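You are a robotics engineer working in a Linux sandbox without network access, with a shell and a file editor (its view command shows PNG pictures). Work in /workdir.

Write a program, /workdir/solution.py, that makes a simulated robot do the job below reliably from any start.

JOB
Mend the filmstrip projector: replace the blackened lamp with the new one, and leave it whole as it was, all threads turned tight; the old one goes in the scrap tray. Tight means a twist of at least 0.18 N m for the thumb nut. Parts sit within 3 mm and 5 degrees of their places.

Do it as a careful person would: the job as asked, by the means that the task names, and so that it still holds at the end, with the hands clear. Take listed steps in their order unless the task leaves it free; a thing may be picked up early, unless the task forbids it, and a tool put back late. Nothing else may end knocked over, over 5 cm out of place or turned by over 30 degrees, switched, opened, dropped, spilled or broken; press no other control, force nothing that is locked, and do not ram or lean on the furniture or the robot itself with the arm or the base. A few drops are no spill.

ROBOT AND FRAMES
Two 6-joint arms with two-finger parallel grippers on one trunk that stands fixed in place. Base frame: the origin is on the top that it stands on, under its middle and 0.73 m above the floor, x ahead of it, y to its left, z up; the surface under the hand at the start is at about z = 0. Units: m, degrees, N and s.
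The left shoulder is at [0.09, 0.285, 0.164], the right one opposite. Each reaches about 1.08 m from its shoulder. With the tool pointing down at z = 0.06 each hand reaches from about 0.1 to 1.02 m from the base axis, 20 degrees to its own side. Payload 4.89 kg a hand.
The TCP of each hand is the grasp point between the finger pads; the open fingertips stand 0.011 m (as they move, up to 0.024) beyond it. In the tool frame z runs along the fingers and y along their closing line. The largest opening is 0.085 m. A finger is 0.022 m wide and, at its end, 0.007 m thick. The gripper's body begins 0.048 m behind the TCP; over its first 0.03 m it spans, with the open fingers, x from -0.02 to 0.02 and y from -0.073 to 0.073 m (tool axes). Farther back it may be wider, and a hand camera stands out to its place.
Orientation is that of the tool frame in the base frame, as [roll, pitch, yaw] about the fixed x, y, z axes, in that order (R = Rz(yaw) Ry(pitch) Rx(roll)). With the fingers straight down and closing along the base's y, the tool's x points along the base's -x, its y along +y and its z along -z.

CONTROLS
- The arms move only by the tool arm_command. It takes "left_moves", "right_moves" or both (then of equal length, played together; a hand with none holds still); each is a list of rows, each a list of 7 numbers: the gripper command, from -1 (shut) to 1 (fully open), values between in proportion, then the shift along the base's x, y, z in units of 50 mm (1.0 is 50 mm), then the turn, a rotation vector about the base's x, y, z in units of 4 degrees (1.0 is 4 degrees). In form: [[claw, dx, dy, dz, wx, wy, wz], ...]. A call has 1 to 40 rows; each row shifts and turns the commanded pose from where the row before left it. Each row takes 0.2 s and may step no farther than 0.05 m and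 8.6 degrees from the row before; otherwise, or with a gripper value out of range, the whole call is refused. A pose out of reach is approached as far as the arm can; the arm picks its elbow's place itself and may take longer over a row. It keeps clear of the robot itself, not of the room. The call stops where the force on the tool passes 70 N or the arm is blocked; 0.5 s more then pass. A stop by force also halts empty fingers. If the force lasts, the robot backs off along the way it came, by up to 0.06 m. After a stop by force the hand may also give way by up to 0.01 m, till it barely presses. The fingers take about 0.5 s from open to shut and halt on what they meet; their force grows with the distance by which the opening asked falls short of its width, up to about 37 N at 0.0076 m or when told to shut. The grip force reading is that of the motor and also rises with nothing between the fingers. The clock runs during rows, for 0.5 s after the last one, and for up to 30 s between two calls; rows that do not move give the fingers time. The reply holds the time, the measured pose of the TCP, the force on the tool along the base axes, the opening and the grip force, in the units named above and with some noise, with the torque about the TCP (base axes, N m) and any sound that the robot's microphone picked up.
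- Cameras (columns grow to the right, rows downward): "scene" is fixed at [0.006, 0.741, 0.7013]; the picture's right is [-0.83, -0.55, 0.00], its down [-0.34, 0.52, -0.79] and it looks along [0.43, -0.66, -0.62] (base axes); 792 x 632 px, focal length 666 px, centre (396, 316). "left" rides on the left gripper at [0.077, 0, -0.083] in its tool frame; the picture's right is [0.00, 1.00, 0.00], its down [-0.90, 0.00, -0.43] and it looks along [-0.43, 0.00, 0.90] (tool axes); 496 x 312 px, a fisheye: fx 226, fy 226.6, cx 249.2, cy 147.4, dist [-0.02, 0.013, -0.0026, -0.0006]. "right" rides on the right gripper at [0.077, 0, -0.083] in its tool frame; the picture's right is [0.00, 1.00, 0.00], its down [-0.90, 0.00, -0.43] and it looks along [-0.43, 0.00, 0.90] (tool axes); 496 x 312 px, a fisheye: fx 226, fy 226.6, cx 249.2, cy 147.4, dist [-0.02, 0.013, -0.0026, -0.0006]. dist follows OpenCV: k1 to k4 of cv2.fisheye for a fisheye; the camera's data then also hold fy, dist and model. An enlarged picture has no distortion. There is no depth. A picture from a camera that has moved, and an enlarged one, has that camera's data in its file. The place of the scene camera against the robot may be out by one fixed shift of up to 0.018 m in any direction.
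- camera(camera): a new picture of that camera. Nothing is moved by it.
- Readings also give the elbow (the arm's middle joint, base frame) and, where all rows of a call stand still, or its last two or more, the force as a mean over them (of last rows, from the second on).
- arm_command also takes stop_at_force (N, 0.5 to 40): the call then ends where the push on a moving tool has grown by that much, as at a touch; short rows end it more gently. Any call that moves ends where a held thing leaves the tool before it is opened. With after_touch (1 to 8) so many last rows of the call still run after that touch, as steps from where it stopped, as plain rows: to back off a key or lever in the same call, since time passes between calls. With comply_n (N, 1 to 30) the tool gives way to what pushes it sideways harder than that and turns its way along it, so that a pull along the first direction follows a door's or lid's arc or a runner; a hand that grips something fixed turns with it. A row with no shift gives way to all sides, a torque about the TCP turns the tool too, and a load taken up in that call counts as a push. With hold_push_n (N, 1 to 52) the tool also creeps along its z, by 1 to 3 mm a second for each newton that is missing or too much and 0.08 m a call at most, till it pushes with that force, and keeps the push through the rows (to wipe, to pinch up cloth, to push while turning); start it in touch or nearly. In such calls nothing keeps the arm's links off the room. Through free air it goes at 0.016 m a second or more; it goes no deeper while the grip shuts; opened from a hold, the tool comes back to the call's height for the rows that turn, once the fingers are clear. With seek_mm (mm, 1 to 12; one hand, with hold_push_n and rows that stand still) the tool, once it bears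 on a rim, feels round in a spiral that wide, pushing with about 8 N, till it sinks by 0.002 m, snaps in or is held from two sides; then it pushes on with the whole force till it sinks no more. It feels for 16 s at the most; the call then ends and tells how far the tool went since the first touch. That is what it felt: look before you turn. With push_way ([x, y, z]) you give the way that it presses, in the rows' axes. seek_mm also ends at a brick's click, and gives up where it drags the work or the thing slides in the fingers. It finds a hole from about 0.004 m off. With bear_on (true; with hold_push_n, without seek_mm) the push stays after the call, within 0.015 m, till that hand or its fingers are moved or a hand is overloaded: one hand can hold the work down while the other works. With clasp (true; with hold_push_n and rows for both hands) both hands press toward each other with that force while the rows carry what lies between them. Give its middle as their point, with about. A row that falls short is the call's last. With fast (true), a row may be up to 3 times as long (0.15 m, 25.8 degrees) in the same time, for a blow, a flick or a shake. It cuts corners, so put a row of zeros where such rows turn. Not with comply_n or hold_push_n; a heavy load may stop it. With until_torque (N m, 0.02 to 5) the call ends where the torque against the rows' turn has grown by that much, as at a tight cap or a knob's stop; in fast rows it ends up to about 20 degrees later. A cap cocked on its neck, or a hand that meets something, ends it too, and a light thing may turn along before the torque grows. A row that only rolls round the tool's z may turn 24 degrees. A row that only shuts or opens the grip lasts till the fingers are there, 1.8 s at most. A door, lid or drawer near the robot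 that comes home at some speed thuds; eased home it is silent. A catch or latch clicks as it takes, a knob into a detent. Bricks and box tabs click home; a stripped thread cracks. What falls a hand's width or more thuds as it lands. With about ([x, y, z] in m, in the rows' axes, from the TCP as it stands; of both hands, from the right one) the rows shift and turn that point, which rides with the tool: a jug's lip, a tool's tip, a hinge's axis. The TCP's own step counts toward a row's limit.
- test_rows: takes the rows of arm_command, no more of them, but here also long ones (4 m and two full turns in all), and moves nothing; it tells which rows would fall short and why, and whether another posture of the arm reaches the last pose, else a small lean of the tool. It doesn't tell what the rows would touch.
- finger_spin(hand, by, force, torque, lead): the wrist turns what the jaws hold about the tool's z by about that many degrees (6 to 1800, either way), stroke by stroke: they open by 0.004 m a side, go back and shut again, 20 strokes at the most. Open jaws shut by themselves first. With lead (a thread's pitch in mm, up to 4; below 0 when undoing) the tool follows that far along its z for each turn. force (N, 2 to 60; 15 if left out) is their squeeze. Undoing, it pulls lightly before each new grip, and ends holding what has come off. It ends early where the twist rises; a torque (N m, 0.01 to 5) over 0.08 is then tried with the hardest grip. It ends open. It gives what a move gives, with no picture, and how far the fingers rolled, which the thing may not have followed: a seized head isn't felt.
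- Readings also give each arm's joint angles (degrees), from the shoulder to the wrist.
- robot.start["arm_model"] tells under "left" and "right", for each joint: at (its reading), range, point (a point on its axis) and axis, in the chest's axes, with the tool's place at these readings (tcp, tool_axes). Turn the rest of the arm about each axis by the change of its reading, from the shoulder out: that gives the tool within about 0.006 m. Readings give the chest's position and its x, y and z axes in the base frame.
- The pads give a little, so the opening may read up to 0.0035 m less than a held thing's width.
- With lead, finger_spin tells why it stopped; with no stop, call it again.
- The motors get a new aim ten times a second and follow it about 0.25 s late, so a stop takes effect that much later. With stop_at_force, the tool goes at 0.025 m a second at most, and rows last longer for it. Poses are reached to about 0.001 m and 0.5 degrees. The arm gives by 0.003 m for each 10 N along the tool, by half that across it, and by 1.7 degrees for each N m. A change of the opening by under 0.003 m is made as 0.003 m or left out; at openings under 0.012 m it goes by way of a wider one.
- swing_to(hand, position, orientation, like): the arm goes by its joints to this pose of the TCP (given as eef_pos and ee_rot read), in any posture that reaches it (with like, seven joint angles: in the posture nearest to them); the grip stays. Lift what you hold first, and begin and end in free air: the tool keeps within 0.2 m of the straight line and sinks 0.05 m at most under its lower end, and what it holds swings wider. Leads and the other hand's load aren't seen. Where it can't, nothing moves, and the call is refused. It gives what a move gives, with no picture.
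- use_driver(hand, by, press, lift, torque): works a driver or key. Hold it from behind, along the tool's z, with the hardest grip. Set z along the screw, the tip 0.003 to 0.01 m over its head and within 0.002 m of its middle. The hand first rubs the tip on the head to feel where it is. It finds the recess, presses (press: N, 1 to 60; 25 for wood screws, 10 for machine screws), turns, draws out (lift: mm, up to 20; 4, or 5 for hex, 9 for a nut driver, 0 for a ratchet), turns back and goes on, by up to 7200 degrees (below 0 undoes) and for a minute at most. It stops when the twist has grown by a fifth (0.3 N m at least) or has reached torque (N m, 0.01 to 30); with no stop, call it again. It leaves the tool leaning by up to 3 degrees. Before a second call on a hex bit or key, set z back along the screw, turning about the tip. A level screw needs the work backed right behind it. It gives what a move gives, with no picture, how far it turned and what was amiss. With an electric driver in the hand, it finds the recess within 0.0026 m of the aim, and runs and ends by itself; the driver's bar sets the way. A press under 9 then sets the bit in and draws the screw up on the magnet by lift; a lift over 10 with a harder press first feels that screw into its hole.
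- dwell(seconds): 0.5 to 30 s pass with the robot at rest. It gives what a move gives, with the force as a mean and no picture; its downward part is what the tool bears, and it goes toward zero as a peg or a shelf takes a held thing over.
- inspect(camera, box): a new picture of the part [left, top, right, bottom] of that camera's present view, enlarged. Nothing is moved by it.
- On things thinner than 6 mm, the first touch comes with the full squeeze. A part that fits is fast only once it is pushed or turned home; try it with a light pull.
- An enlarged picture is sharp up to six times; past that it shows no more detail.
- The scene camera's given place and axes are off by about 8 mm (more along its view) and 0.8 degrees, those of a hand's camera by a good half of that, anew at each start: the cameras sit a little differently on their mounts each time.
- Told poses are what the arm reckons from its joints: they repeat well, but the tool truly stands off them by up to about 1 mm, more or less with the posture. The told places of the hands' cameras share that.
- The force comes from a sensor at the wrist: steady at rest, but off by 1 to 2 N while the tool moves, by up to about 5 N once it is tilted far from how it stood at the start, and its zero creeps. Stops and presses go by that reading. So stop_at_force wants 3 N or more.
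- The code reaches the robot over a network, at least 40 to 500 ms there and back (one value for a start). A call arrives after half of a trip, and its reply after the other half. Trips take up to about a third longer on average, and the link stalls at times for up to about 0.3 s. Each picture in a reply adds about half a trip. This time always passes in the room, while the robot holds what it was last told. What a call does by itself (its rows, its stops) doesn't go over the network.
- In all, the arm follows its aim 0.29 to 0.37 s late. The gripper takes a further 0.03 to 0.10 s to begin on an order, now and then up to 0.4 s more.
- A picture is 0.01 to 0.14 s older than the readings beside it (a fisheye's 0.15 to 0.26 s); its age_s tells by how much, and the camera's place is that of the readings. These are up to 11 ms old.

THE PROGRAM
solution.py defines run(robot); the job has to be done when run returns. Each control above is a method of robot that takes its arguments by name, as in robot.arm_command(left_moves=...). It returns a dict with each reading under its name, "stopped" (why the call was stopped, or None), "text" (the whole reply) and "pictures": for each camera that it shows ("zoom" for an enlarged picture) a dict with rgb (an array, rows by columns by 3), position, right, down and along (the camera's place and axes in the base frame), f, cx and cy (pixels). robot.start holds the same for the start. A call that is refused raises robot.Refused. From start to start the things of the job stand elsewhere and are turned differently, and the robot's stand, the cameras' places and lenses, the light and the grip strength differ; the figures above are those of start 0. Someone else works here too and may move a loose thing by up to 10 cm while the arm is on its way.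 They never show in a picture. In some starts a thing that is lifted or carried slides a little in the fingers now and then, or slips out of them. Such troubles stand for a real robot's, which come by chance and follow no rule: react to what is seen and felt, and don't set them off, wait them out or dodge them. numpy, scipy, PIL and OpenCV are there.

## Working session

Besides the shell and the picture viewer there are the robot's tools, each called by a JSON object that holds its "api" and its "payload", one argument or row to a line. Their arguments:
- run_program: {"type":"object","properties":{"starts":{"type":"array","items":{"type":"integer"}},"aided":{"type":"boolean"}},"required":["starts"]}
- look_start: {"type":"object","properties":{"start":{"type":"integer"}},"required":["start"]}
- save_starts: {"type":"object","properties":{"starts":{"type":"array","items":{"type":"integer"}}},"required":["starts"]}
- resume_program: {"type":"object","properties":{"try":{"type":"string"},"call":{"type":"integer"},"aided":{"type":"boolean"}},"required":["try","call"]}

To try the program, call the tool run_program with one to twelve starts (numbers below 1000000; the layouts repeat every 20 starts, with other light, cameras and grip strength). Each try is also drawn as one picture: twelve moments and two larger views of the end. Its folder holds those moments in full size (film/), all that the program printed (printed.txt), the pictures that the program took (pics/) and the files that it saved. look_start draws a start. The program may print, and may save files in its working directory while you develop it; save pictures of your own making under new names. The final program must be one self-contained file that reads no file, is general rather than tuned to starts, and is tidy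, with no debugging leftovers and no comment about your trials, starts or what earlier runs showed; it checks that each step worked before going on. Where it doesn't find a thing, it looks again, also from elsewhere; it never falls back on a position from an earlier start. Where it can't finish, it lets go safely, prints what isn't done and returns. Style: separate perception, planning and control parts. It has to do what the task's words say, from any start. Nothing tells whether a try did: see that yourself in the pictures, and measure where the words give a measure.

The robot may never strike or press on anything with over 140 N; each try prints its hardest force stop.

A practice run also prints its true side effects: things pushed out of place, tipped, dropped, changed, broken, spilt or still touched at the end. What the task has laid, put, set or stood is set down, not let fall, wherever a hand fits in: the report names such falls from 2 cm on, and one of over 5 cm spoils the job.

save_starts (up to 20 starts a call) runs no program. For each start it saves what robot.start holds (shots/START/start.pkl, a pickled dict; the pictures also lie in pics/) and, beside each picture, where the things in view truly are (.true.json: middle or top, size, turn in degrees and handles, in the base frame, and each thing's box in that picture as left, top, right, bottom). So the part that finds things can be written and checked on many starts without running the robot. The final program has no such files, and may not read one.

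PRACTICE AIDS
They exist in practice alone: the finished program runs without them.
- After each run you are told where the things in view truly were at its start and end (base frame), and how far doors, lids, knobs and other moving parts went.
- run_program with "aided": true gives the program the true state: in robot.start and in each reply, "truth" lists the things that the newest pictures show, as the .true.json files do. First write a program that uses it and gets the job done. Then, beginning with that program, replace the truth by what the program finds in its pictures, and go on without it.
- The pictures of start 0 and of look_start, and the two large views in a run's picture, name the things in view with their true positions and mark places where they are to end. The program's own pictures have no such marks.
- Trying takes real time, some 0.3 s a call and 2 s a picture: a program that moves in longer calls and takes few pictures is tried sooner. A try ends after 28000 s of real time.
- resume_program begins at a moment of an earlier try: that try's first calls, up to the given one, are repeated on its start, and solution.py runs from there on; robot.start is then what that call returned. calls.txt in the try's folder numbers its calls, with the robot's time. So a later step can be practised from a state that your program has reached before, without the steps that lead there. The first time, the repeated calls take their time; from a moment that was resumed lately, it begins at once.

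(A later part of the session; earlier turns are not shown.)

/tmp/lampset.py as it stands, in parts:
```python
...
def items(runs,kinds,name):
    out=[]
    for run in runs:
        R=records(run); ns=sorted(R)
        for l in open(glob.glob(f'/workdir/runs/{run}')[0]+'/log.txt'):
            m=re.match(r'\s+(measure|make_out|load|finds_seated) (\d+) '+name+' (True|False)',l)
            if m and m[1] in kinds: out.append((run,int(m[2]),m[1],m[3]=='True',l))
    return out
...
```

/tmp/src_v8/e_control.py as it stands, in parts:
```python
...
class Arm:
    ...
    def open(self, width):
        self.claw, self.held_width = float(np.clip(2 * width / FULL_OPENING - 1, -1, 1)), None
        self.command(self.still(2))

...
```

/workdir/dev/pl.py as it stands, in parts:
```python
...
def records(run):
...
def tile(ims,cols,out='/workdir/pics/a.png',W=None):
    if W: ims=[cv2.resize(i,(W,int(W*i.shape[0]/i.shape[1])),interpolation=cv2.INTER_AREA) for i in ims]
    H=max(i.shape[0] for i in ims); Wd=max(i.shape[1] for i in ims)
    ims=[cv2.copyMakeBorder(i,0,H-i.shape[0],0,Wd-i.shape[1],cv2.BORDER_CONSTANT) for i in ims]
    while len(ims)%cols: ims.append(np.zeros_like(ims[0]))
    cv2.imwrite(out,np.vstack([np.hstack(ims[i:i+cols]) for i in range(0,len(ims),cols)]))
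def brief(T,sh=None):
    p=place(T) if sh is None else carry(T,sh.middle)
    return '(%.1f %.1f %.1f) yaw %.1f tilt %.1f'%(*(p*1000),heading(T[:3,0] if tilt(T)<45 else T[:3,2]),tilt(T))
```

```bash
cd /workdir; cat src/f_job.py
```

```text
# ==================================================================================================
# The job
# ==================================================================================================

WORK_MIDDLE, WORK_RADIUS = np.array([0.36, 0.0, 0.0]), 0.45
VANTAGES = [pointing_down((0.37, y, 0.36), pitch=20) for y in (0.0, -0.18, 0.22)]
HIGH = 0.42
TORQUE = 0.27  # N m, half as much again as counts as tight


class Lost(Failure):
    """Things are not where they were."""

    def __init__(self, *names):
        super().__init__(f"the {' and the '.join(names)} could not be seen in place")
        self.names = names


class Job:
    """The steps of the job. Each starts from the scene as it is, so it can be tried again."""

    TRIES = 8

    def __init__(self, robot):
        self.robot = robot
        self.arm = Arm(robot, "left")
        self.scene = Scene()
        self.eye = Eye(self.arm, self.scene)
        self.planner = Planner(self.arm, self.scene)
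        self.pinch = None
        self.tried = []  # the tool poses of grips that have come to nothing
        self.lost = set()  # things that have to be looked for
        self.rough = set()  # things that were only seen from afar
        self.mistaken = []  # places where a thing seemed to be from afar, but was not from near by
        self.hemmed = None  # a part that the hand could not get at
        self.fitted = set()  # parts that were put on and felt to go home

    def steps(self):
        steps = [("make room", self.make_room), ("find the projector", self.find_projector),
                 ("calibrate the camera", self.calibrate), ("find the other things", self.survey),
                 ("stand the new lamp up", self.stand_lamp)]
        steps += [(f"take the {name} off", partial(self.remove, name)) for name in (*NUTS, *COVERS[::-1])]
        steps += [("put the old lamp in the scrap tray", self.scrap)]
        steps += [(f"fit the {name}", partial(self.install, name)) for name in ("new lamp", *COVERS)]
        steps += [(f"screw the {name} tight", partial(self.fasten, name)) for name in NUTS[::-1]]
        return steps + [("check the work", self.check)]

    def attempt(self, label, step):
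        for tried in range(self.TRIES):
            try:
                if tried:
                    self.recover()
                step()
                return True
            except Failure as failure:
                print(f"Trying to {label}: {failure}.")
                self.note(failure)
        return False

    def note(self, failure):
        if isinstance(failure, Dropped) and self.scene.held:
            self.lost.add(self.scene.held)
            self.scene.mounted.discard(self.scene.held)
            self.scene.let_go(self.arm.pose)
        elif isinstance(failure, Lost):
            self.lost.update(failure.names)
        elif isinstance(failure, Hemmed):
            self.hemmed = failure.name

    def give_up(self):
        """Set down what is held, at a free place or else straight under the hand, and take the hand away."""
        for step in (self.get_clear, self.put_away, self.let_down, self.get_clear, self.withdraw):
            try:
                step()
            except Failure as failure:
                print(f"While stopping: {failure}.")
                self.note(failure)

    # ---- Moving about ----------------------------------------------------------------------------

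    def go(self, goals):
        """Go to the first of some poses that can be reached."""
        self.arm.follow(self.planner.first_route(goals))

    def travel(self, path):
        """Follow a path, and make sure before its descent that the things stand where they stood."""
        top = max(index for index, tool in enumerate(path) if tool[2, 3] > max(p[2, 3] for p in path) - 1e-4)
        self.arm.follow(path[:top + 1])
        missing = self.eye.missing(self.lost)
        if missing:
            raise Lost(*missing)
        if path[top + 1:]:
            self.arm.follow(path[top + 1:])

    def make_room(self):
        other = Arm(self.robot, "right")
        other.move(at_height(other.pose, HIGH), 0.04)
        other.move(pointing_down((0.50, -0.43, HIGH + 0.03)), 0.04)
        self.arm.move(at_height(self.arm.pose, HIGH), 0.04)

    def withdraw(self):
        self.go(VANTAGES)

    def get_clear(self):
        """Take the hand out from among the things."""
        if self.scene.held:
            for _ in range(5):
                if not self.planner.passable(self.arm.pose, self.arm.opening):
                    self.arm.move(shift(z=0.03) @ self.arm.pose, 0.008)
        else:
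            self.arm.open(np.clip(self.arm.opening + 0.012, 0.03, FULL_OPENING))
            if not self.planner.passable(self.arm.pose, self.arm.opening):
                self.arm.move(backed_off(self.arm.pose), 0.01)

    def recover(self):
        self.get_clear()
        self.withdraw()
        self.lost.update(self.eye.missing(self.lost))
        for name in [name for name in KINDS if name in self.lost]:
            self.search(name)
            self.lost.remove(name)
        if self.hemmed:
            self.make_way()

    def make_way(self):
        """Move the nearest loose part away from the one that the hand could not get at."""
        name, self.hemmed = self.hemmed, None
        body = self.scene.body(name)
        gaps = {other: body.gap(loose, 0.08) for other, loose in self.scene.bodies(name, *self.scene.mounted).items()
                if KINDS[other].pinches}
        self.rough.add(name)
        if min(gaps.values(), default=1) < 0.08:
            other = min(gaps, key=gaps.get)
            self.take(other)
            self.put_down(other, [spot for spot in self.planner.spots(other) if body.distance(spot) > 0.12])

    # ---- Looking ---------------------------------------------------------------------------------

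    def still_seated(self, name):
        """Whether a part that was last on or over its seat is there."""
        self.scene.mounted.discard(name)
        seat = self.scene.seat(name)
        if name in self.scene.poses and norm((place(self.scene.poses[name]) - place(seat))[:2]) < 0.04:
            views = []
            for _ in range(2):
                self.go(lookouts(carry(seat, KINDS[name].shape.middle), views))
                self.locate("projector")
                views.append(self.eye.view(carry(self.scene.seat(name), KINDS[name].shape.middle),
                                           KINDS[name].shape.radius + 0.03))
                if self.eye.finds_seated(name, views[-1]):
                    return True
        self.fitted.discard(name)
        return False

    def search(self, name):
        """Find a thing anew: on its seat, near where it was or anywhere, from one vantage after another."""
        if name in SEATS and self.still_seated(name):
            return
        areas, vantages = [(WORK_MIDDLE, WORK_RADIUS)], [[vantage] for vantage in VANTAGES]
        if name in self.scene.poses:
            middle = self.scene.body(name).middle
            areas.insert(0, (middle, 0.14))
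            vantages.insert(0, [pointing_down((*middle[:2], 0.3), yaw, 15) for yaw in (0, 180)] + VANTAGES)
        for goals in vantages:
            self.go(goals)
            wide = self.eye.view()
            if any(self.eye.find(name, wide, centre, radius, self.mistaken) for centre, radius in areas):
                self.rough.add(name)
                return
        self.mistaken.clear()
        raise Failure(f"the {name} was not found")

    def examine(self, name):
        """Measure a part that may lie in any way, and what it may lie on, from two sides."""
        taken, good = [], []
        while len(good) < 2:
            middle = self.scene.body(name).middle
            if len(taken) == len(good) + 2:
                self.mistaken.append(middle)
                raise Lost(name)
            self.go(lookouts(middle, taken))
            for support in ("projector", "tray", "holder"):
                if self.scene.body(support).distance(middle) < 0.06:
                    self.eye.measure(support, self.eye.close_view(support))
            taken.append(self.eye.close_view(name, 0.03))
            if self.eye.make_out(name, [*good, taken[-1]]):
                good.append(taken[-1])
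        self.rough.remove(name)
        self.mistaken.clear()

    def find_projector(self):
        self.scene.mounted = {"old lamp", *COVERS, *NUTS}
        self.search("projector")
        self.search("leaflet")

    def calibrate(self):
        """Find how the camera sits on its mount by looking at the hood from all round."""
        self.eye.correction = np.eye(4)
        views, poses = [], []
        for height, yaw, pitch in ((0.30, 0, 15), (0.22, 0, 0), (0.22, -110, 0), (0.22, 110, 0)):
            projector = self.scene.poses["projector"]
            self.go([pointing_down(carry(projector, (0, 0, height)), yaw, pitch)])
            view = self.eye.close_view("hood").without("hood", "clamp bar", "chimney", "old lamp", "projector")
            pose, support = fit_uncalibrated(view, self.scene.body("hood"))
            if support < HOOD.support:
                raise Lost("projector")
            views.append(view)
            poses.append(pose)
        correction, hood, miss = solve_mount(views, poses)
        if miss > 3.0:
            raise Lost("projector")
        self.eye.correction = correction
        self.scene.poses["projector"] = hood @ inv(SEATS["hood"].pose)
        self.scene.poses.update({name: self.scene.seat(name) for name in self.scene.mounted})

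    def survey(self):
        for name in ("tray", "holder", "new lamp"):
            self.search(name)
        for vantage in (VANTAGES[2], *VANTAGES[:2]):
            self.go([vantage])
            self.scene.table.update(self.eye.view())

    def locate(self, name):
        """Measure a thing that should be in view; one that lies on its side may have rolled."""
        radius = 0.022 if tilt(self.scene.poses[name]) > 45 else 0.010
        if not self.eye.measure(name, self.eye.close_view(name), radius):
            raise Lost("projector", name) if name in self.scene.mounted else Lost(name)

    # ---- Taking and setting down -----------------------------------------------------------------

    def reach_for(self, name):
        """Put the open fingers round a part."""
        self.put_away()
        if name in self.rough:
            self.examine(name)
        grip, path = self.planner.grip(name, self.tried)
        self.tried.append(grip.tool)
        self.arm.open(grip.pinch.opening)
        self.travel(path)
        if name in self.scene.mounted:
            self.locate("projector")
        self.locate(name)
        grip = self.planner.renewed(name, grip)
        self.arm.move(backed_off(grip.tool, 0.035))
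        if self.arm.feel(grip.tool, 6) and norm(place(self.arm.pose) - place(grip.tool)) > 0.004:
            raise Lost(name)
        return grip

    def hold(self, name, grip):
        """Shut the fingers, which centres the part between them."""
        if not self.arm.close(grip.pinch.width):
            raise Lost(name)
        short = place(inv(self.arm.pose) @ grip.tool) * (1, 0, 1)
        self.scene.held, self.scene.in_hand, self.pinch = name, shift(*short) @ grip.in_hand, grip.pinch
        self.fitted.discard(name)
        self.tried.clear()

    def lift(self, name):
        goal = shift(z=0.03) @ self.arm.pose
        if name in self.scene.mounted:
            if "lamp" in name.split() and not self.arm.pull(45):
                self.release()
                raise Failure("the lamp does not come out of its socket")
            goal = self.planner.off_the_posts()
            self.scene.mounted.remove(name)
        self.arm.move(goal, 0.008)

    def take(self, name):
        if self.scene.held != name:
            self.hold(name, self.reach_for(name))
            self.lift(name)
        self.scene.mounted.discard(name)
        if not self.eye.measure_load():
            self.park(name)
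            raise Lost(name)

    def release(self):
        self.arm.open(self.pinch.opening)
        self.scene.let_go(self.arm.pose)
        self.arm.move(backed_off(self.arm.pose), 0.01)

    def put_down(self, name, spots, leans=(0,), on=None):
        """Stand the held part at one of the spots, or lay it there if it can't be stood up."""
        goal, path = self.planner.set_down(name, self.pinch, spots, leans)
        self.travel(path)
        if on:
            before = self.scene.poses[on]
            self.locate(on)
            goal = self.scene.poses[on] @ inv(before) @ goal
        slack = 0.005 if self.eye.measure_load() else 0.022
        tool = goal @ inv(self.scene.in_hand)
        self.arm.move(shift(z=slack + 0.005) @ tool)
        touched = self.arm.feel(shift(z=-slack - 0.003) @ tool, 4)
        if not touched or self.arm.pose[2, 3] > tool[2, 3] + slack:
            raise Failure(f"the {name} did not come to rest where it should")
        self.release()
        self.scene.poses[name][2, 3] = goal[2, 3]
        if not (tilt(goal) < 10 and self.eye.measure(name, self.eye.close_view(name))):
            self.search(name)

    def park(self, name):
        self.put_down(name, self.planner.spots(name))

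    def put_away(self):
        if self.scene.held:
            self.park(self.scene.held)

    def let_down(self):
        if self.scene.held and self.arm.feel(at_height(self.arm.pose, 0), 4):
            self.release()

    def stand_lamp(self):
        for _ in range(4):
            if self.scene.held is None and tilt(self.scene.poses["new lamp"]) < 10:
                return
            self.take("new lamp")
            self.park("new lamp")
        raise Failure("the new lamp still lies on its side")

    # ---- Taking the projector apart --------------------------------------------------------------

    def unscrew(self, name):
        grip = self.reach_for(name)
        for _ in range(8):
            free = "come off" in self.arm.spin(-1800)
            if not free:
                self.centre_on(name)
                free = self.arm.close(grip.pinch.width) and self.arm.pull(6)
            if free:
                self.hold(name, Grip(grip.pinch, self.arm.pose @ grip.in_hand, grip.in_hand))
                self.lift(name)
                return
        raise Failure(f"the {name} does not come off")

    def centre_on(self, name):
        """Measure a nut between the open fingers, and set them square round it again."""
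        self.scene.poses[name][2, 3] += self.arm.pose[2, 3] - self.planner.options(name)[0].tool[2, 3]
        if not self.eye.measure(name, self.eye.close_view(name), 0.005, THREADED):
            raise Lost("projector", name)
        self.arm.move(pointing_down(place(self.planner.options(name)[0].tool), heading(self.arm.pose[:3, 1]) - 90))

    def in_the_way(self, name):
        x, y, _ = carry(inv(self.scene.poses["projector"]), self.scene.body(name).middle)
        return self.scene.held == name or abs(x) < 0.07 and -0.16 < y < 0.05

    def remove(self, name):
        if name in self.scene.mounted and name in NUTS and self.scene.held != name:
            self.unscrew(name)
        if self.in_the_way(name):
            self.take(name)
            self.park(name)

    def in_tray(self, name):
        middle = carry(inv(self.scene.poses["tray"]), self.scene.body(name).middle)
        return self.scene.held != name and np.all(np.abs(middle) < (0.045, 0.035, 0.04))

    def scrap(self):
        if not self.in_tray("old lamp"):
            self.take_upright("old lamp")
            spots = [(0, 0), (0.015, 0), (-0.015, 0), (0, 0.012), (0, -0.012)]
            self.put_down("old lamp", carry(self.scene.poses["tray"], [(*spot, TRAY_FLOOR) for spot in spots]),
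                          leans=(0, 4, 8), on="tray")

    # ---- Putting it together ---------------------------------------------------------------------

    def take_upright(self, name):
        """Take a part so that it hangs straight under the hand, standing it up first if need be."""
        for _ in range(5):
            self.take(name)
            if self.pinch is KINDS[name].pinches[0] and tilt(DOWN @ self.scene.in_hand) < (3 if name in NUTS else 6):
                return
            self.park(name)
        raise Failure(f"the {name} does not hang straight")

    def over_seat(self, name, height):
        """The tool's pose at which the held part is that high over its seat."""
        seat, in_hand = self.scene.seat(name), self.scene.in_hand
        twins = [seat @ turn(z=yaw) @ inv(in_hand) for yaw in ((0,) if name == "hood" else (0, 180))]
        return shift(z=height) @ max(twins, key=lambda tool: tool[1, 1])

    def height_over_seat(self, name):
        return self.arm.pose[2, 3] - self.over_seat(name, 0)[2, 3]

    def offer(self, name):
        """Line the held part up with its seat, just over where it meets its guide."""
        clear = POST_TOP + 0.02 - SEATS[name].pose[2, 3]
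        aside = self.scene.poses["projector"][:3, 1] * (0.09 if name == "hood" else 0.035)
        self.travel(self.planner.first_route([shift(*aside) @ self.over_seat(name, clear)]))
        self.locate("projector")
        self.eye.measure_load()
        self.arm.move(self.over_seat(name, clear))
        self.arm.move(self.over_seat(name, clear - 0.008), 0.008)
        self.locate("projector")
        self.eye.measure_load()
        if self.arm.feel(self.over_seat(name, SEATS[name].entry + 0.006)):
            raise Failure(f"the {name} met something over its seat")
        self.arm.move(self.over_seat(name, SEATS[name].entry + 0.003))

    def lower(self, name, slack):
        """Lower the held part until it bears within `slack` of its seat, feeling for the way in if it catches."""
        for _ in range(7):
            before = self.height_over_seat(name)
            self.arm.feel(shift(z=-0.004 - before) @ self.arm.pose)
            height = self.height_over_seat(name)
            if before - height < 0.001:
                if height < slack:
                    return
                self.arm.press(8, seek_mm=3)
                self.arm.move(turned(self.arm.pose, turn(*rotation_between(self.arm.pose, self.over_seat(name, 0)))))
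        raise Failure(f"the {name} does not go down on its seat")

    def snapped(self):
        """Whether the lamp was heard to snap in, and not to pop out since."""
        return self.arm.sounds.rfind("snap") > self.arm.sounds.rfind("pop")

    def push_home(self, name):
        for force in (22, 34, 48):
            self.arm.press(force)
            if self.snapped():
                return
        raise Failure(f"the {name} did not snap in")

    def verify(self, name):
        """Make sure that a part that was let go of sits on its seat."""
        self.fitted.add(name)
        self.scene.poses[name] = self.scene.seat(name)
        self.locate(name)

    def install(self, name):
        if name in self.fitted:
            return
        self.take_upright(name)
        self.arm.sounds = ""
        self.offer(name)
        self.lower(name, 0.005)
        if name == "new lamp":
            self.push_home(name)
        self.scene.mounted.add(name)
        self.release()
        if name == "new lamp" and not self.snapped():
            raise Failure(f"the {name} came loose again")
        self.verify(name)

    def start_nut(self, name):
        """Bring a nut onto its thread, and leave the fingers round it."""
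        if name in self.scene.mounted and self.scene.held != name:
            self.reach_for(name)
            return
        self.take_upright(name)
        self.offer(name)
        self.lower(name, 0.009)
        self.scene.let_go(self.arm.pose)
        self.scene.mounted.add(name)

    def fasten(self, name):
        if name in self.fitted:
            return
        self.start_nut(name)
        stops = 0
        for _ in range(8):
            stops = stops + 1 if "rose to the torque" in self.arm.spin(1800, torque=TORQUE) else 0
            self.centre_on(name)
            if stops == 2:  # the second stop, with the fingers set square again, confirms the first
                self.arm.move(backed_off(self.arm.pose), 0.01)
                if self.scene.poses[name][2, 3] < self.scene.seat(name)[2, 3] + 0.003:
                    return self.verify(name)
                self.unscrew(name)
                raise Failure(f"the {name} jammed before it was down")
        raise Failure(f"the {name} does not get tight")

    def check(self):
        """Look the work over, and leave the hand high over it."""
        self.scrap()
        for name in NUTS:
            self.fasten(name)
        for names in (("tray", "old lamp"), ("projector", "hood", *NUTS)):
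            self.go(lookouts(self.scene.body(names[1]).middle))
            for name in names:
                self.locate(name)
        self.withdraw()
        if not self.in_tray("old lamp"):
            raise Failure("the old lamp is not in the tray")


def run(robot):
    job = Job(robot)
    steps = job.steps()
    for index, (label, step) in enumerate(steps):
        if not job.attempt(label, step):
            job.give_up()
            print("Not done:", "; ".join(label for label, _ in steps[index:]))
            return
    print("The lamp is replaced and the projector is whole again.")
```

```bash
cd /workdir; cat dev/lg.sh; echo ----; cat dev/pl.py; echo ----; cat dev/dbg.py | head -150; cat dev/plan3.py
```

```text
#!/bin/bash
# lg.sh RUN [from] [to] : log without plain moves (A=1 keeps them)
f=$(ls -d /workdir/runs/$1*|head -1)/log.txt
sed -e 's/head pan, tilt: \[[^]]*\] *//' $f | { if [ -n "$A" ]; then cat; else grep -v '^[0-9]* arm.*w 0.0[0-9]* *$'; fi; } | sed -e 's/stopped in row [0-9]* (left hand): the force on the tool changed by as much as was asked.*/TOUCH/' -e 's/true yaw //' -e 's/the commanded pose.*//' -e 's/test left hand would fall short: row [0-9, ]*(row [0-9]*: \([^;]*\);.*/test \1/' -e "s/{'stop_at_force': \([0-9.]*\)}/f\1/" -e 's/, /,/g' | cut -c1-${W:-200} | sed -n "${2:-1},${3:-\$}p"
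----
import sys,pickle,glob,time,os,numpy as np,cv2
np.set_printoptions(precision=4,suppress=True,linewidth=200)
exec(compile('\n\n'.join(open(f).read() for f in sorted(glob.glob('/workdir/src/*.py'))),'src','exec'))
I4=np.eye(4)
_cache={}
def records(run):
    d=sorted(glob.glob(f'/workdir/runs/{run}*'))[0]
    if d not in _cache:
        out={}; f=open(d+'/views.pkl','rb')
        while True:
            try: r=pickle.load(f); r['dir']=d; out[r['n']]=r
            except EOFError: break
        fs=sorted((f for f in glob.glob(d+'/pics/*.png') if '/000_' not in f),key=lambda f:int(os.path.basename(f).split('_')[0]))
        for r,f in zip(out.values(),fs[len(fs)-len(out):]): r['file']=f
        _cache[d]=out
    return _cache[d]
def scene_of(r):
    s=Scene(); s.poses=dict(r['poses']); s.mounted=set(r['mounted']); s.held=r['held']; s.in_hand=r['in_hand']; return s
def load(run,n):
    r=records(run)[n]; pic=dict(r['lens']); pic['rgb']=cv2.imread(r['file'])[:,:,::-1]
    s=scene_of(r); b={'hand':hand(r['tool'],r['opening']),**s.bodies()}
    if s.held: b[s.held]=s.load(r['tool'])
    v=View(pic,r['corr'],r['tc'],b); v.r=r; v.scene=s; v.n=n
    return v
def eye_of(v):
    e=Eye.__new__(Eye); e.scene=v.scene; e.view=lambda *a: v; return e
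def draw(v,bodies,scale=2,im=None,col=(0,255,0)):
    if im is None: im=cv2.resize(v.lens['rgb'][:,:,::-1],None,fx=scale,fy=scale,interpolation=cv2.INTER_CUBIC)
    for b in bodies:
        P,n=v.outline(b); dots(v,carry(b.pose,P),im,scale,col)
    return im
def dots(v,P,im,scale,col=(0,255,0)):
    for u in v.project(P): cv2.circle(im,tuple(int(round(((a+0.5)*scale-0.5)*16)) for a in u),14,col,-1,cv2.LINE_AA,4)
def crop(v,im,scale,P,half):
    u=(v.project(P)*scale).astype(int); h=int(half/v.pixel_size(P)*scale)
    return cv2.resize(cv2.getRectSubPix(im,(2*h,2*h),tuple(map(float,u))),(300,300))
def tile(ims,cols,out='/workdir/pics/a.png',W=None):
    if W: ims=[cv2.resize(i,(W,int(W*i.shape[0]/i.shape[1])),interpolation=cv2.INTER_AREA) for i in ims]
    H=max(i.shape[0] for i in ims); Wd=max(i.shape[1] for i in ims)
    ims=[cv2.copyMakeBorder(i,0,H-i.shape[0],0,Wd-i.shape[1],cv2.BORDER_CONSTANT) for i in ims]
    while len(ims)%cols: ims.append(np.zeros_like(ims[0]))
    cv2.imwrite(out,np.vstack([np.hstack(ims[i:i+cols]) for i in range(0,len(ims),cols)]))
def brief(T,sh=None):
    p=place(T) if sh is None else carry(T,sh.middle)
    return '(%.1f %.1f %.1f) yaw %.1f tilt %.1f'%(*(p*1000),heading(T[:3,0] if tilt(T)<45 else T[:3,2]),tilt(T))
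----


# ---------------- debug hooks (development only) ----------------
import pickle, time, traceback, base64, zlib
np.set_printoptions(precision=4, suppress=True, linewidth=200)
_LOG = open('log.txt', 'w'); _N = [0]; _TRUTH = {}; _J = []
def log(*a):
    print(*a, file=_LOG, flush=True)
def _b(T, sh=None):
    p = place(T) if sh is None else carry(T, sh.middle)
    return '(%.1f %.1f %.1f) yaw %.1f tilt %.1f' % (*(p * 1000), heading(T[:3, 0] if tilt(T) < 45 else T[:3, 2]), tilt(T))
_TN = {'projector': 'filmstrip projector', 'leaflet': 'projector leaflet', 'tray': 'scrap tray', 'holder': 'lamp holder', 'hood': 'lamp hood',
       'clamp bar': 'bar', 'chimney': 'chimney', 'first nut': 'thumb nut', 'second nut': 'thumb nut', 'old lamp': 'blackened lamp', 'new lamp': 'new lamp'}
def _err(name, T):
    m = carry(T, KINDS[name].shape.middle)
    if name == 'projector': m = carry(T, (0, -0.055, 0.075))
    c = [t for t in _TRUTH.get('t', []) if 'centre' in t and _TN[name] in t['name']]
    if not c: return ''
    t = min(c, key=lambda t: norm(np.array(t['centre']) - m))
    return 'ERR %s true yaw %s tilt %s' % (np.round((m - t['centre']) * 1000, 1), t.get('yaw'), t.get('tilt'))
_call = Arm.call
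def _dcall(self, control, **k):
    _N[0] += 1
    try: r = _call(self, control, **k)
    except Failure as e:
        log(_N[0], control, 'REFUSED', e); raise
    if 'truth' in r and control in ('camera', 'inspect'): _TRUTH['t'] = r['truth']
    if control in ('camera', 'inspect'): return r
    extra = [l[:220] for l in r['text'].split('\n') if not l.startswith(('left_', 'right_', 'chest', 'time:', 'left joints allow', 'right joints allow', 'truth'))]
    if control == 'test_rows':
        if 'every row is in reach' not in r['text']: log(_N[0], 'test', *extra)
        return r
    o = {a: b for a, b in k.items() if 'moves' not in a and a != 'hand'}
    h = self.side
    log(_N[0], control[:3], r.get('time'), h[0], r[h + '_eef_pos'], r[h + '_ee_rot'], 'F', r[h + '_contact_force'], 'w', r[h + '_grip_width'], o or '', *extra)
    return r
Arm.call = _dcall
def _state(sc):
    return dict(poses={k: v.copy() for k, v in sc.poses.items()}, mounted=set(sc.mounted), held=sc.held, in_hand=sc.in_hand)
_view = Eye.view
_VIEWS = open('views.pkl', 'wb')
def _dview(self, *a):
    v = _view(self, *a); v.n = _N[0]
    pickle.dump(dict(n=v.n, lens={k: x for k, x in v.lens.items() if k != 'rgb'}, corr=self.correction, tc=v.table_colour, opening=self.arm.opening,
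                     tool=v.bodies['hand'].pose, truth=_TRUTH.get('t'), **_state(self.scene)), _VIEWS); _VIEWS.flush()
    return v
Eye.view = _dview
_FITS = []
_fit = fit_edges
def fit_edges(views, body, *a, **k):
    r = _fit(views, body, *a, **k); _FITS.append((views[-1], Body(body.shape, r[0]), r[1])); return r
def _overlay(tag, fit):
    v, b, s = fit
    im = v.lens['rgb'][:, :, ::-1].copy()
    P, _ = v.outline(b)
    for u in v.project(carry(b.pose, P)): cv2.circle(im, tuple(int(round(a * 16)) for a in u), 12, (0, 255, 0), -1, cv2.LINE_AA, 4)
    cv2.imwrite('o%03d_%s.jpg' % (v.n, tag.replace(' ', '')), im)
_measure = Eye.measure
def _dmeasure(self, name, view, *a, **k):
    _FITS.clear(); before = self.scene.poses[name].copy(); t = time.process_time()
    r = _measure(self, name, view, *a, **k); f = max(_FITS, key=lambda f: f[2])
    log('   measure', view.n, name, r, 'sup %.2f' % f[2], _b(f[1].pose), 'moved', np.round((place(f[1].pose) - place(before)) * 1000, 1), _err(name, f[1].pose), '%.1fs' % (time.process_time() - t))
    _overlay(name, f); return r
Eye.measure = _dmeasure
_ml = Eye.measure_load
def _dml(self):
    _FITS.clear(); before = self.scene.in_hand.copy(); t = time.process_time()
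    r = _ml(self); f = max(_FITS, key=lambda f: f[2]); ih = inv(f[0].bodies['hand'].pose) @ f[1].pose; sh = KINDS[self.scene.held].shape
    log('   load', f[0].n, self.scene.held, r, 'sup %.2f' % f[2], 'moved', np.round((carry(ih, sh.middle) - carry(before, sh.middle)) * 1000, 1), np.round(rotation_between(before, ih), 1), _err(self.scene.held, f[1].pose), '%.1fs' % (time.process_time() - t))
    _overlay('load', f); return r
Eye.measure_load = _dml
_find = Eye.find
def _dfind(self, name, *a, **k):
    _FITS.clear(); t = time.process_time(); r = _find(self, name, *a, **k)
    log('   find', name, r, [(f[0].n, round(tilt(f[1].pose)), round(f[2], 2)) for f in _FITS], (_b(self.scene.poses[name]), _err(name, self.scene.poses[name])) if r else '', '%.1fs' % (time.process_time() - t))
    if _FITS: _overlay('find' + name, max(_FITS, key=lambda f: f[2]))
    return r
Eye.find = _dfind
def _logged(fn):
    f = getattr(Eye, fn)
    def g(self, name, *a, **k):
        _FITS.clear(); t = time.process_time(); r = f(self, name, *a, **k)
        log('  ', fn, _N[0], name, r, [(round(tilt(x[1].pose)), round(x[2], 2)) for x in _FITS], (_b(self.scene.poses[name]), _err(name, self.scene.poses[name])) if r else '', '%.1fs' % (time.process_time() - t))
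        if _FITS: _overlay(fn + name, max(_FITS, key=lambda x: x[2]))
        return r
    setattr(Eye, fn, g)
_logged('make_out'); _logged('finds_seated')
_sm = solve_mount
def solve_mount(views, poses):
    r = _sm(views, poses); log('   mount', np.round(place(r[0]) * 1000, 1), np.round(rotation_between(np.eye(4), r[0]), 2), _b(r[1]), 'rms %.2f' % r[2], [round(f[2], 2) for f in _FITS[-4:]]); return r
def _timed(cls, name):
    f = getattr(cls, name)
    def g(self, *a, **k):
        t = time.process_time()
        try: return f(self, *a, **k)
        finally:
            if time.process_time() - t > 1.5: log('   slow', name, '%.1fs' % (time.process_time() - t))
    setattr(cls, name, g)
for _c, _n in ((Planner, 'grip'), (Planner, 'set_down'), (Planner, 'first_route'), (Eye, 'missing')): _timed(_c, _n)
_note = Job.note
def _dnote(self, failure):
    log('!! FAIL', type(failure).__name__, failure, [f.name for f in traceback.extract_tb(failure.__traceback__)][1:]); _note(self, failure)
Job.note = _dnote
_attempt = Job.attempt
def _dattempt(self, label, step):
    labels = [l for l, _ in self.steps()]; i = labels.index(label)
    if RESUME:
        if i < RESUME['i']: return True
        if i == RESUME['i']:
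            vars(self.scene).update(RESUME['scene']); vars(self.scene.table).update(RESUME['table']); vars(self.eye).update(RESUME['eye'])
            self.arm.claw = RESUME['claw']; _N[0] = RESUME['n']; vars(self).update(RESUME.get('job', {}))
    if STOP is not None and i > STOP: return True
    _DROP['step'] = i
    log('==', i, label, 'after call', _N[0], 'cpu %.0f' % time.process_time())
    pickle.dump(dict(i=i, n=_N[0], scene=_state(self.scene), table=vars(self.scene.table), claw=self.arm.claw, job=dict(lost=self.lost, rough=self.rough, fitted=self.fitted),
                     eye={k: v for k, v in vars(self.eye).items() if k in ('correction', 'table_colour', 'mount')},
                     start={k: v for k, v in self.robot.start.items() if k in ('arm_model', 'chest position')}, lens={k: v for k, v in self.eye.lens.items() if k != 'rgb'}), open('state%02d.pkl' % i, 'wb'))
    return _attempt(self, label, step)
Job.attempt = _dattempt
_run = run
def run(robot):
    if RESUME:
        robot.start.update(RESUME['start']); robot.start['pictures'] = {'left': dict(RESUME['lens'], rgb=np.zeros((312, 496, 3), np.uint8))}
    try: _run(robot)
    except Exception:
        log(traceback.format_exc()); raise
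# ---- fault injection: DROPS = [(part, n-th hold of it, share of the carried distance in m)], chosen per start by PLAN
_DROP = {'count': {}, 'left': None}
_hold = Job.hold
def _dhold(self, name, grip):
    _hold(self, name, grip)
    _DROP['left'] = _plan(self.robot).pop(_DROP['step'], None)
Job.hold = _dhold
def _plan(robot):
    if 'plan' not in _DROP:
        lamp = [t['centre'] for t in robot.start.get('truth', []) if t['name'] == 'new lamp']
        key = min(LAMPS, key=lambda k: norm(np.array(LAMPS[k]) - lamp[0])) if lamp and not RESUME else 'resume'
        _DROP['plan'] = PLAN.get(key, {}); log('   plan', key, _DROP['plan'])
    return _DROP['plan']
_follow = Arm.follow
def _dfollow(self, path):
    if self.held_width is not None and _DROP['left'] is not None:
        for i, (a, b) in enumerate(zip([self.pose, *path], path)):
            _DROP['left'] -= norm(place(a) - place(b))
            if _DROP['left'] <= 0:
                _DROP['left'] = None; w = self.held_width
                rows = self.rows(path[:i + 2]); rows[-1][0] = min(1, 2 * (w + 0.008) / FULL_OPENING - 1)
                self.held_width = None; log('   INJECT drop')
                self.command(rows + [[rows[-1][0], 0, 0, 0, 0, 0, 0]] * 2); self.held_width = w
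                self.command(self.still(2))
PLAN = {0: {5:.012, 8:.040, 10:.04, 14:.05}, 1: {4:.03, 7:.03, 8:.046, 11:.04}, 2: {6:.025, 8:.052, 9:.04, 12:.05},
        3: {7:.06, 8:.062, 10:.07, 15:.04}, 4: {4:.06, 8:.036, 9:.065, 13:.04}, 5: {5:.035, 8:.043, 11:.02, 16:.06},
        6: {7:.085, 8:.049, 10:.02, 12:.025}, 7: {6:.018, 8:.057, 9:.08, 14:.025}, 8: {4:.02, 8:.07, 10:.09, 13:.07},
        9: {5:.045, 7:.045, 11:.06, 15:.02}, 10: {6:.006, 9:.055, 10:.055, 12:.08}, 11: {4:.045, 7:.10, 9:.095, 16:.03}}
```

```bash
cd /workdir; for s in 42 45 49; do echo == $s; cat runs/038_start$s/printed.txt | cut -c1-160 | tail -22; done
```

```text
== 42
Trying to take the second nut off: the part slipped out of the fingers.
Trying to take the clamp bar off: the part slipped out of the fingers.
Trying to take the chimney off: the part slipped out of the fingers.
Trying to fit the chimney: the part slipped out of the fingers.
Trying to fit the chimney: the chimney could not be seen in place.
Trying to fit the chimney: the chimney could not be seen in place.
Trying to fit the chimney: the chimney could not be seen in place.
Trying to fit the chimney: the chimney was not found.
Trying to fit the chimney: the chimney could not be seen in place.
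Trying to fit the chimney: the chimney could not be seen in place.
Trying to fit the chimney: the chimney could not be seen in place.
Not done: fit the chimney; fit the clamp bar; fit the hood; screw the second nut tight; screw the first nut tight; check the work
== 45
Trying to take the first nut off: the part slipped out of the fingers.
Trying to take the clamp bar off: the part slipped out of the fingers.
Trying to fit the new lamp: the part slipped out of the fingers.
Trying to screw the first nut tight: the part slipped out of the fingers.
Trying to screw the first nut tight: the first nut could not be seen in place.
Trying to screw the first nut tight: the first nut could not be seen in place.
Trying to screw the first nut tight: the first nut could not be seen in place.
Trying to screw the first nut tight: the first nut could not be seen in place.
Trying to screw the first nut tight: the first nut could not be seen in place.
Trying to screw the first nut tight: the first nut could not be seen in place.
Trying to screw the first nut tight: the first nut could not be seen in place.
Not done: screw the first nut tight; check the work
== 49
Trying to take the first nut off: the part slipped out of the fingers.
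Trying to take the hood off: the part slipped out of the fingers.
Trying to fit the new lamp: the part slipped out of the fingers.
Trying to screw the second nut tight: the part slipped out of the fingers.
Trying to screw the first nut tight: the first nut could not be seen in place.
Trying to screw the first nut tight: the first nut was not found.
Trying to screw the first nut tight: the first nut could not be seen in place.
Trying to screw the first nut tight: the first nut was not found.
Trying to screw the first nut tight: the first nut could not be seen in place.
Trying to screw the first nut tight: the first nut was not found.
Trying to screw the first nut tight: the first nut could not be seen in place.
Trying to screw the first nut tight: the first nut was not found.
Not done: screw the first nut tight; check the work
```

```bash
cd /workdir; f=runs/038_start42/log.txt; n=$(grep -n '^== 12' $f | cut -d: -f1); tail -n +$n $f | grep -v '^[0-9]* arm\|^[0-9]* test' | sed -e 's/\[([0-9].*)\] /[..] /' | cut -c1-210 | head -50
```

```text
== 12 fit the chimney after call 408 cpu 81
   slow grip 2.7s
   measure 413 second nut True sup 0.51 (208.7 136.2 -1.5) yaw -24.5 tilt 0.0 moved [ 0.1  0.8 -0. ]  0.1s
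   measure 415 chimney True sup 0.84 (328.8 216.1 0.1) yaw -0.5 tilt 0.1 moved [-0.3 -0.3  0. ]  0.1s
   load 420 chimney True sup 0.82 moved [ 0.2 -0.3 -0.3] [0.3 0.  0. ]  0.1s
   INJECT drop
!! FAIL Dropped the part slipped out of the fingers ['install', 'offer', 'travel', '_dfollow', 'command']
   measure 429 first nut True sup 0.81 (215.8 54.9 0.1) yaw 35.9 tilt 0.1 moved [ 0.2 -0.1  0. ]  0.0s
   find chimney False [..]  4.8s
   find chimney False [..]  4.7s
   find chimney True [..] ('(376.9 95.5 113.7) yaw -179.7 tilt 90.0', '') 3.4s
   measure 456 projector True sup 0.71 (329.8 119.1 -0.4) yaw 0.2 tilt 0.3 moved [ 0.1 -0.2 -0.1]  0.9s
   make_out 457 chimney False [..]  0.8s
   measure 460 projector True sup 0.64 (330.2 119.0 -0.3) yaw 0.2 tilt 0.3 moved [ 0.4 -0.1  0.1]  0.7s
   make_out 461 chimney True [..] ('(371.9 94.5 115.4) yaw -179.7 tilt 90.0', '') 0.9s
   measure 464 projector True sup 0.72 (329.6 119.5 -0.2) yaw 0.2 tilt 0.2 moved [-0.5  0.4  0.1]  0.7s
   make_out 465 chimney False [..]  1.0s
!! FAIL Lost the chimney could not be seen in place ['install', 'take_upright', 'take', 'reach_for', 'examine']
   measure 470 first nut True sup 0.81 (215.8 55.2 0.1) yaw 37.2 tilt 0.1 moved [0.  0.3 0. ]  0.1s
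   find chimney True [..] ('(265.6 115.9 166.3) yaw 0.2 tilt 90.0', '') 2.4s
   measure 479 projector True sup 0.70 (330.0 119.0 -0.3) yaw 0.1 tilt 0.3 moved [ 0.4 -0.4 -0.1]  0.7s
   make_out 480 chimney True [..] ('(330.8 124.2 154.1) yaw -179.7 tilt 90.0', '') 0.7s
   measure 483 projector True sup 0.65 (330.2 119.4 -0.2) yaw 0.1 tilt 0.2 moved [0.2 0.4 0.1]  0.7s
   make_out 484 chimney False [..]  1.0s
   measure 487 projector True sup 0.62 (329.6 118.7 -0.4) yaw 0.3 tilt 0.3 moved [-0.6 -0.7 -0.2]  0.6s
   make_out 488 chimney False [..]  0.8s
!! FAIL Lost the chimney could not be seen in place ['install', 'take_upright', 'take', 'reach_for', 'examine']
   measure 493 first nut True sup 0.80 (216.0 55.3 0.1) yaw 39.5 tilt 0.1 moved [0.2 0.1 0. ]  0.1s
   measure 496 projector True sup 0.70 (329.8 119.8 -0.1) yaw 0.2 tilt 0.2 moved [0.2 1.  0.3]  0.7s
   finds_seated 497 chimney False [..]  0.3s
   measure 500 projector True sup 0.61 (329.2 119.4 -0.2) yaw 0.1 tilt 0.2 moved [-0.6 -0.4 -0. ]  0.6s
   finds_seated 501 chimney False [..]  0.2s
   find chimney True [..] ('(333.6 127.2 170.2) yaw -179.7 tilt 90.1', '') 3.0s
   measure 510 projector True sup 0.68 (330.1 119.1 -0.2) yaw 0.1 tilt 0.2 moved [ 0.9 -0.3 -0. ]  0.5s
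   make_out 511 chimney False [..]  0.9s
   measure 514 projector True sup 0.66 (330.1 119.4 -0.1) yaw 0.2 tilt 0.2 moved [-0.   0.3  0.1]  0.7s
   make_out 515 chimney False [..]  0.6s
!! FAIL Lost the chimney could not be seen in place ['install', 'take_upright', 'take', 'reach_for', 'examine']
   measure 520 first nut True sup 0.80 (215.6 55.0 0.1) yaw 41.9 tilt 0.1 moved [-0.4 -0.3  0. ]  0.0s
   measure 523 projector True sup 0.65 (329.9 119.1 -0.1) yaw 0.2 tilt 0.2 moved [-0.2 -0.3  0. ]  0.8s
   finds_seated 524 chimney False [..]  0.2s
   measure 527 projector True sup 0.68 (330.1 119.3 -0.1) yaw 0.1 tilt 0.2 moved [0.1 0.2 0. ]  0.8s
   finds_seated 528 chimney False [..]  0.3s
   find chimney False [..]  3.9s
   find chimney False [..]  3.6s
   find chimney False [..]  4.2s
   find chimney False [..]  3.7s
   find chimney False [..]  3.7s
   find chimney False [..]  3.9s
   find chimney False [..]  3.1s
```

```bash
cd /workdir; f=runs/038_start45/log.txt; n=$(grep -n '^== 16' $f | cut -d: -f1); tail -n +$n $f | grep -v '^[0-9]* arm\|^[0-9]* test' | sed -e 's/\[([0-9].*)\] /[..] /' | cut -c1-210 | head -40
```

```text
== 16 screw the first nut tight after call 492 cpu 90
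   make_out 496 first nut True [..] ('(79.2 2.5 0.6) yaw 0.1 tilt 0.0', 'ERR [ 0.2 -0.5  0.6] true yaw 175.0 tilt 0') 0.6s
   make_out 505 first nut True [..] ('(79.1 2.8 -0.3) yaw 2.5 tilt 0.0', 'ERR [ 0.1 -0.2 -0.3] true yaw 175.0 tilt 0') 0.6s
   slow grip 1.6s
   measure 519 first nut True sup 0.57 (79.0 3.1 -0.3) yaw 2.2 tilt 0.0 moved [-0.1  0.3  0. ] ERR [ 0.   0.1 -0.3] true yaw 175.0 tilt 0 0.2s
   load 524 first nut True sup 0.65 moved [-0.  -0.4 -0.7] [-0.  -0.2  0. ] ERR [-0.4 -0.3 -0. ] true yaw 175.0 tilt 0 0.2s
   INJECT drop
!! FAIL Dropped the part slipped out of the fingers ['fasten', 'start_nut', 'offer', 'travel', '_dfollow', 'command']
   find first nut True [..] ('(78.7 2.9 -0.0) yaw -7.7 tilt 0.0', '') 0.3s
   make_out 540 first nut True [..] ('(79.5 1.4 14.4) yaw 81.9 tilt 180.0', '') 0.4s
   make_out 549 first nut True [..] ('(79.5 1.8 13.5) yaw 23.7 tilt 180.0', '') 0.6s
   measure 555 first nut False sup 0.38 (78.7 2.0 13.5) yaw 24.6 tilt 180.0 moved [-0.8  0.1 -0. ]  1.8s
!! FAIL Lost the first nut could not be seen in place ['fasten', 'start_nut', 'take_upright', 'take', 'reach_for', 'locate']
   find first nut False []  0.0s
   find first nut False [..]  1.9s
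   find first nut True [..] ('(79.7 3.0 -0.8) yaw 0.0 tilt 0.0', '') 0.5s
   make_out 576 first nut True [..] ('(79.3 1.8 14.3) yaw 140.2 tilt 180.0', '') 0.6s
   make_out 585 first nut True [..] ('(79.3 2.0 13.8) yaw 172.3 tilt 180.0', '') 0.5s
   slow grip 2.8s
   measure 610 first nut False sup 0.34 (78.9 1.5 13.8) yaw -144.0 tilt 180.0 moved [-0.4 -0.5  0. ]  1.7s
!! FAIL Lost the first nut could not be seen in place ['fasten', 'start_nut', 'take_upright', 'take', 'reach_for', 'locate']
   find first nut False []  0.0s
   find first nut False [..]  1.6s
   find first nut True [..] ('(80.0 3.4 -1.1) yaw -0.0 tilt 0.0', '') 0.4s
   make_out 631 first nut True [..] ('(79.3 1.4 14.9) yaw 87.0 tilt 180.0', '') 0.5s
   make_out 640 first nut False [..]  0.5s
   make_out 645 first nut True [..] ('(79.4 2.0 13.3) yaw 123.6 tilt 180.0', '') 0.8s
   slow grip 2.7s
   measure 669 first nut False sup 0.37 (78.6 2.6 13.3) yaw 137.6 tilt 180.0 moved [-0.9  0.6  0. ]  1.8s
!! FAIL Lost the first nut could not be seen in place ['fasten', 'start_nut', 'take_upright', 'take', 'reach_for', 'locate']
   find first nut False [..]  0.4s
   find first nut False [..]  2.0s
   find first nut True [..] ('(79.5 3.3 -1.5) yaw -0.1 tilt 0.0', '') 0.4s
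   make_out 691 first nut True [..] ('(79.3 1.5 14.6) yaw 97.4 tilt 180.0', '') 0.5s
   make_out 700 first nut False [..]  0.7s
   make_out 704 first nut True [..] ('(79.4 1.9 13.7) yaw 61.5 tilt 180.0', '') 0.6s
   slow grip 3.2s
   measure 729 first nut False sup 0.06 (77.5 2.6 13.7) yaw 64.1 tilt 180.0 moved [-2.   0.8  0. ]  0.4s
!! FAIL Lost the first nut could not be seen in place ['fasten', 'start_nut', 'take_upright', 'take', 'reach_for', 'travel']
   find first nut False []  0.0s
```

```bash
cd /workdir; ls runs/038_start42 | grep -E '^o(45|46|48|51)' | head -30; ls runs/038_start45 | grep -E '^o(5[3-9]|6[01])'; python - <<'E'
import cv2,glob,numpy as np
exec(open('dev/pl.py').read())
fs=[glob.glob(f'runs/038_start42/o{n}_*')[0] for n in (457,461,465,480,511)]+[glob.glob(f'runs/038_start45/o{n}_*')[0] for n in (505,540,549,555,610)]
tile([cv2.imread(f) for f in fs],5,W=380)
E
```

```text
o453_findchimney.jpg
o456_projector.jpg
o457_make_outchimney.jpg
o460_projector.jpg
o461_make_outchimney.jpg
o464_projector.jpg
o465_make_outchimney.jpg
o480_make_outchimney.jpg
o483_projector.jpg
o484_make_outchimney.jpg
o487_projector.jpg
o488_make_outchimney.jpg
o510_projector.jpg
o511_make_outchimney.jpg
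o514_projector.jpg
o515_make_outchimney.jpg
o536_findfirstnut.jpg
o540_make_outfirstnut.jpg
o549_make_outfirstnut.jpg
o555_firstnut.jpg
o564_findfirstnut.jpg
o572_findfirstnut.jpg
o576_make_outfirstnut.jpg
o585_make_outfirstnut.jpg
o610_firstnut.jpg
o619_findfirstnut.jpg
```

View /workdir/pics/a.png

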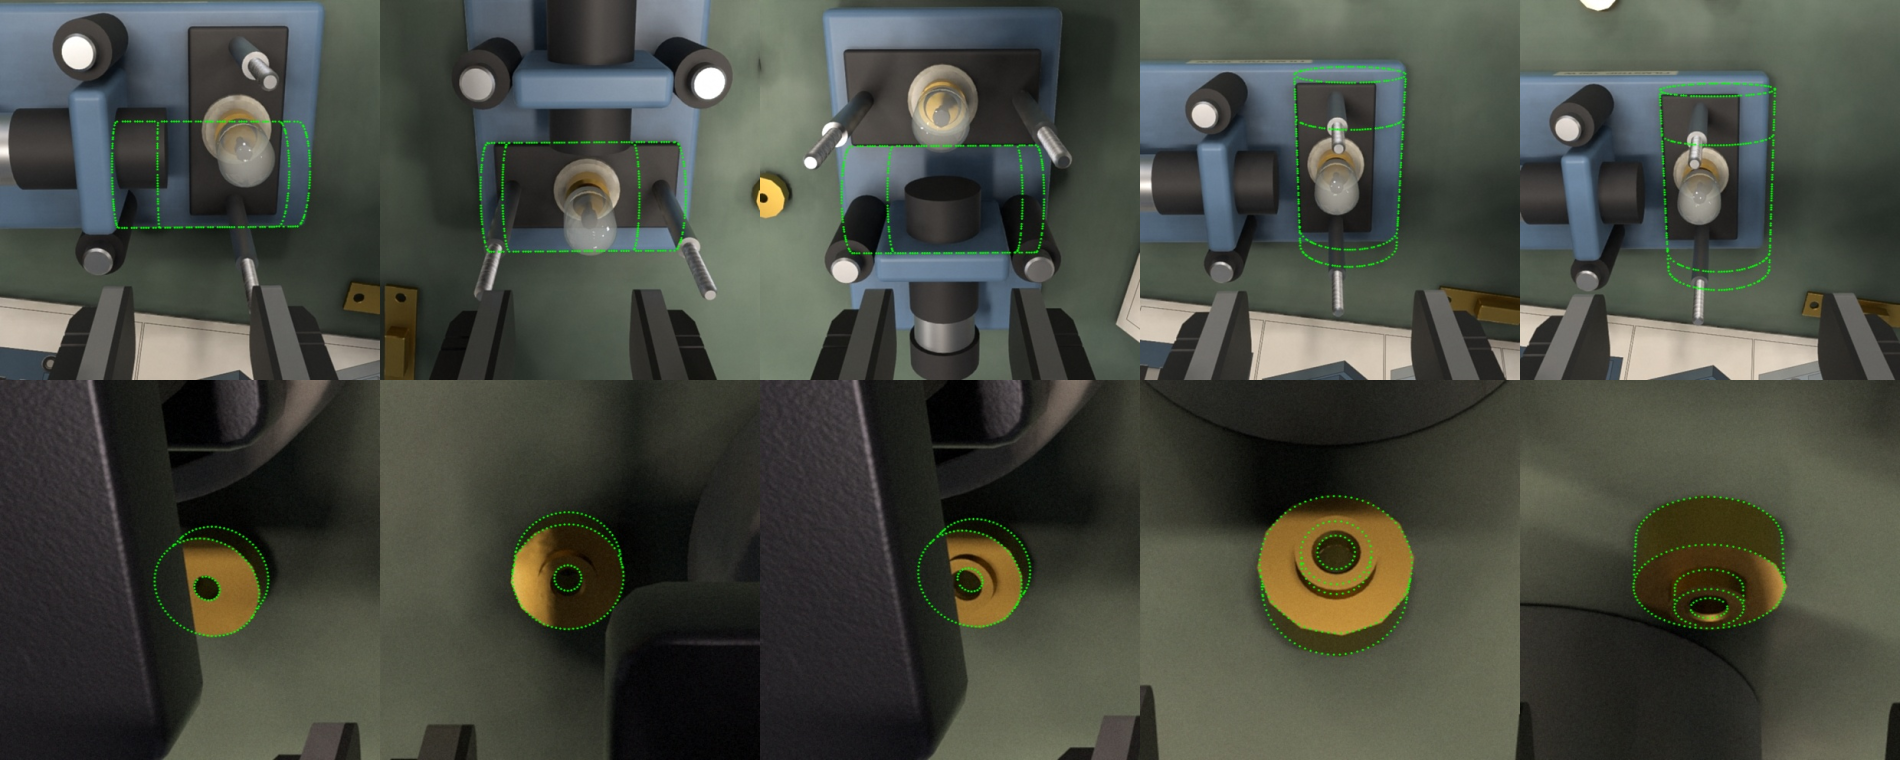

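```bash
cd /workdir; python - <<'E'
exec(open('dev/pl.py').read())
R=records('038_start42')
ns=[n for n,r in R.items() if n>420 and 'dist' in r['lens']]
print(ns)
for n in ns[:8]:
    print(n,brief(R[n]['tool']),[(t['name'],t['centre'],t.get('tilt')) for t in R[n]['truth'] or [] if 'chim' in t['name']])
ims=[cv2.resize(cv2.imread(R[n]['file']),None,fx=1.6,fy=1.6) for n in ns[:4]]
tile(ims,2)
E
grep -h -i "chimney" runs/038_start42/*.txt | grep -v "find\|measure\|make_out\|Trying\|FAIL\|load\|==" | cut -c1-300 | head -5; ls runs/038_start42 | grep -v '^o[0-9]'
```

```text
[428, 432, 447, 469, 473, 492, 504, 519, 531, 546, 561, 576, 592, 604, 619, 631, 646, 667, 679]
428 (369.8 0.3 360.5) yaw 179.1 tilt 160.0 []
432 (328.5 191.6 300.6) yaw -179.3 tilt 165.0 []
447 (369.9 0.1 359.5) yaw 179.9 tilt 160.1 []
469 (369.4 0.2 360.0) yaw 179.5 tilt 159.9 []
473 (333.7 94.6 300.4) yaw 180.0 tilt 165.0 []
492 (369.2 0.2 360.9) yaw -179.8 tilt 160.0 []
504 (293.0 123.7 300.7) yaw -179.5 tilt 164.7 []
519 (368.9 -0.8 360.4) yaw -179.9 tilt 160.0 []
Not done: fit the chimney; fit the clamp bar; fit the hood; screw the second nut tight; screw the first nut tight; check the work
calls.txt
film
film.png
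log.txt
pics
printed.txt
solution.py
state00.pkl
state01.pkl
state02.pkl
state03.pkl
state04.pkl
state05.pkl
state06.pkl
state07.pkl
state08.pkl
state09.pkl
state10.pkl
state11.pkl
state12.pkl
views.pkl
```

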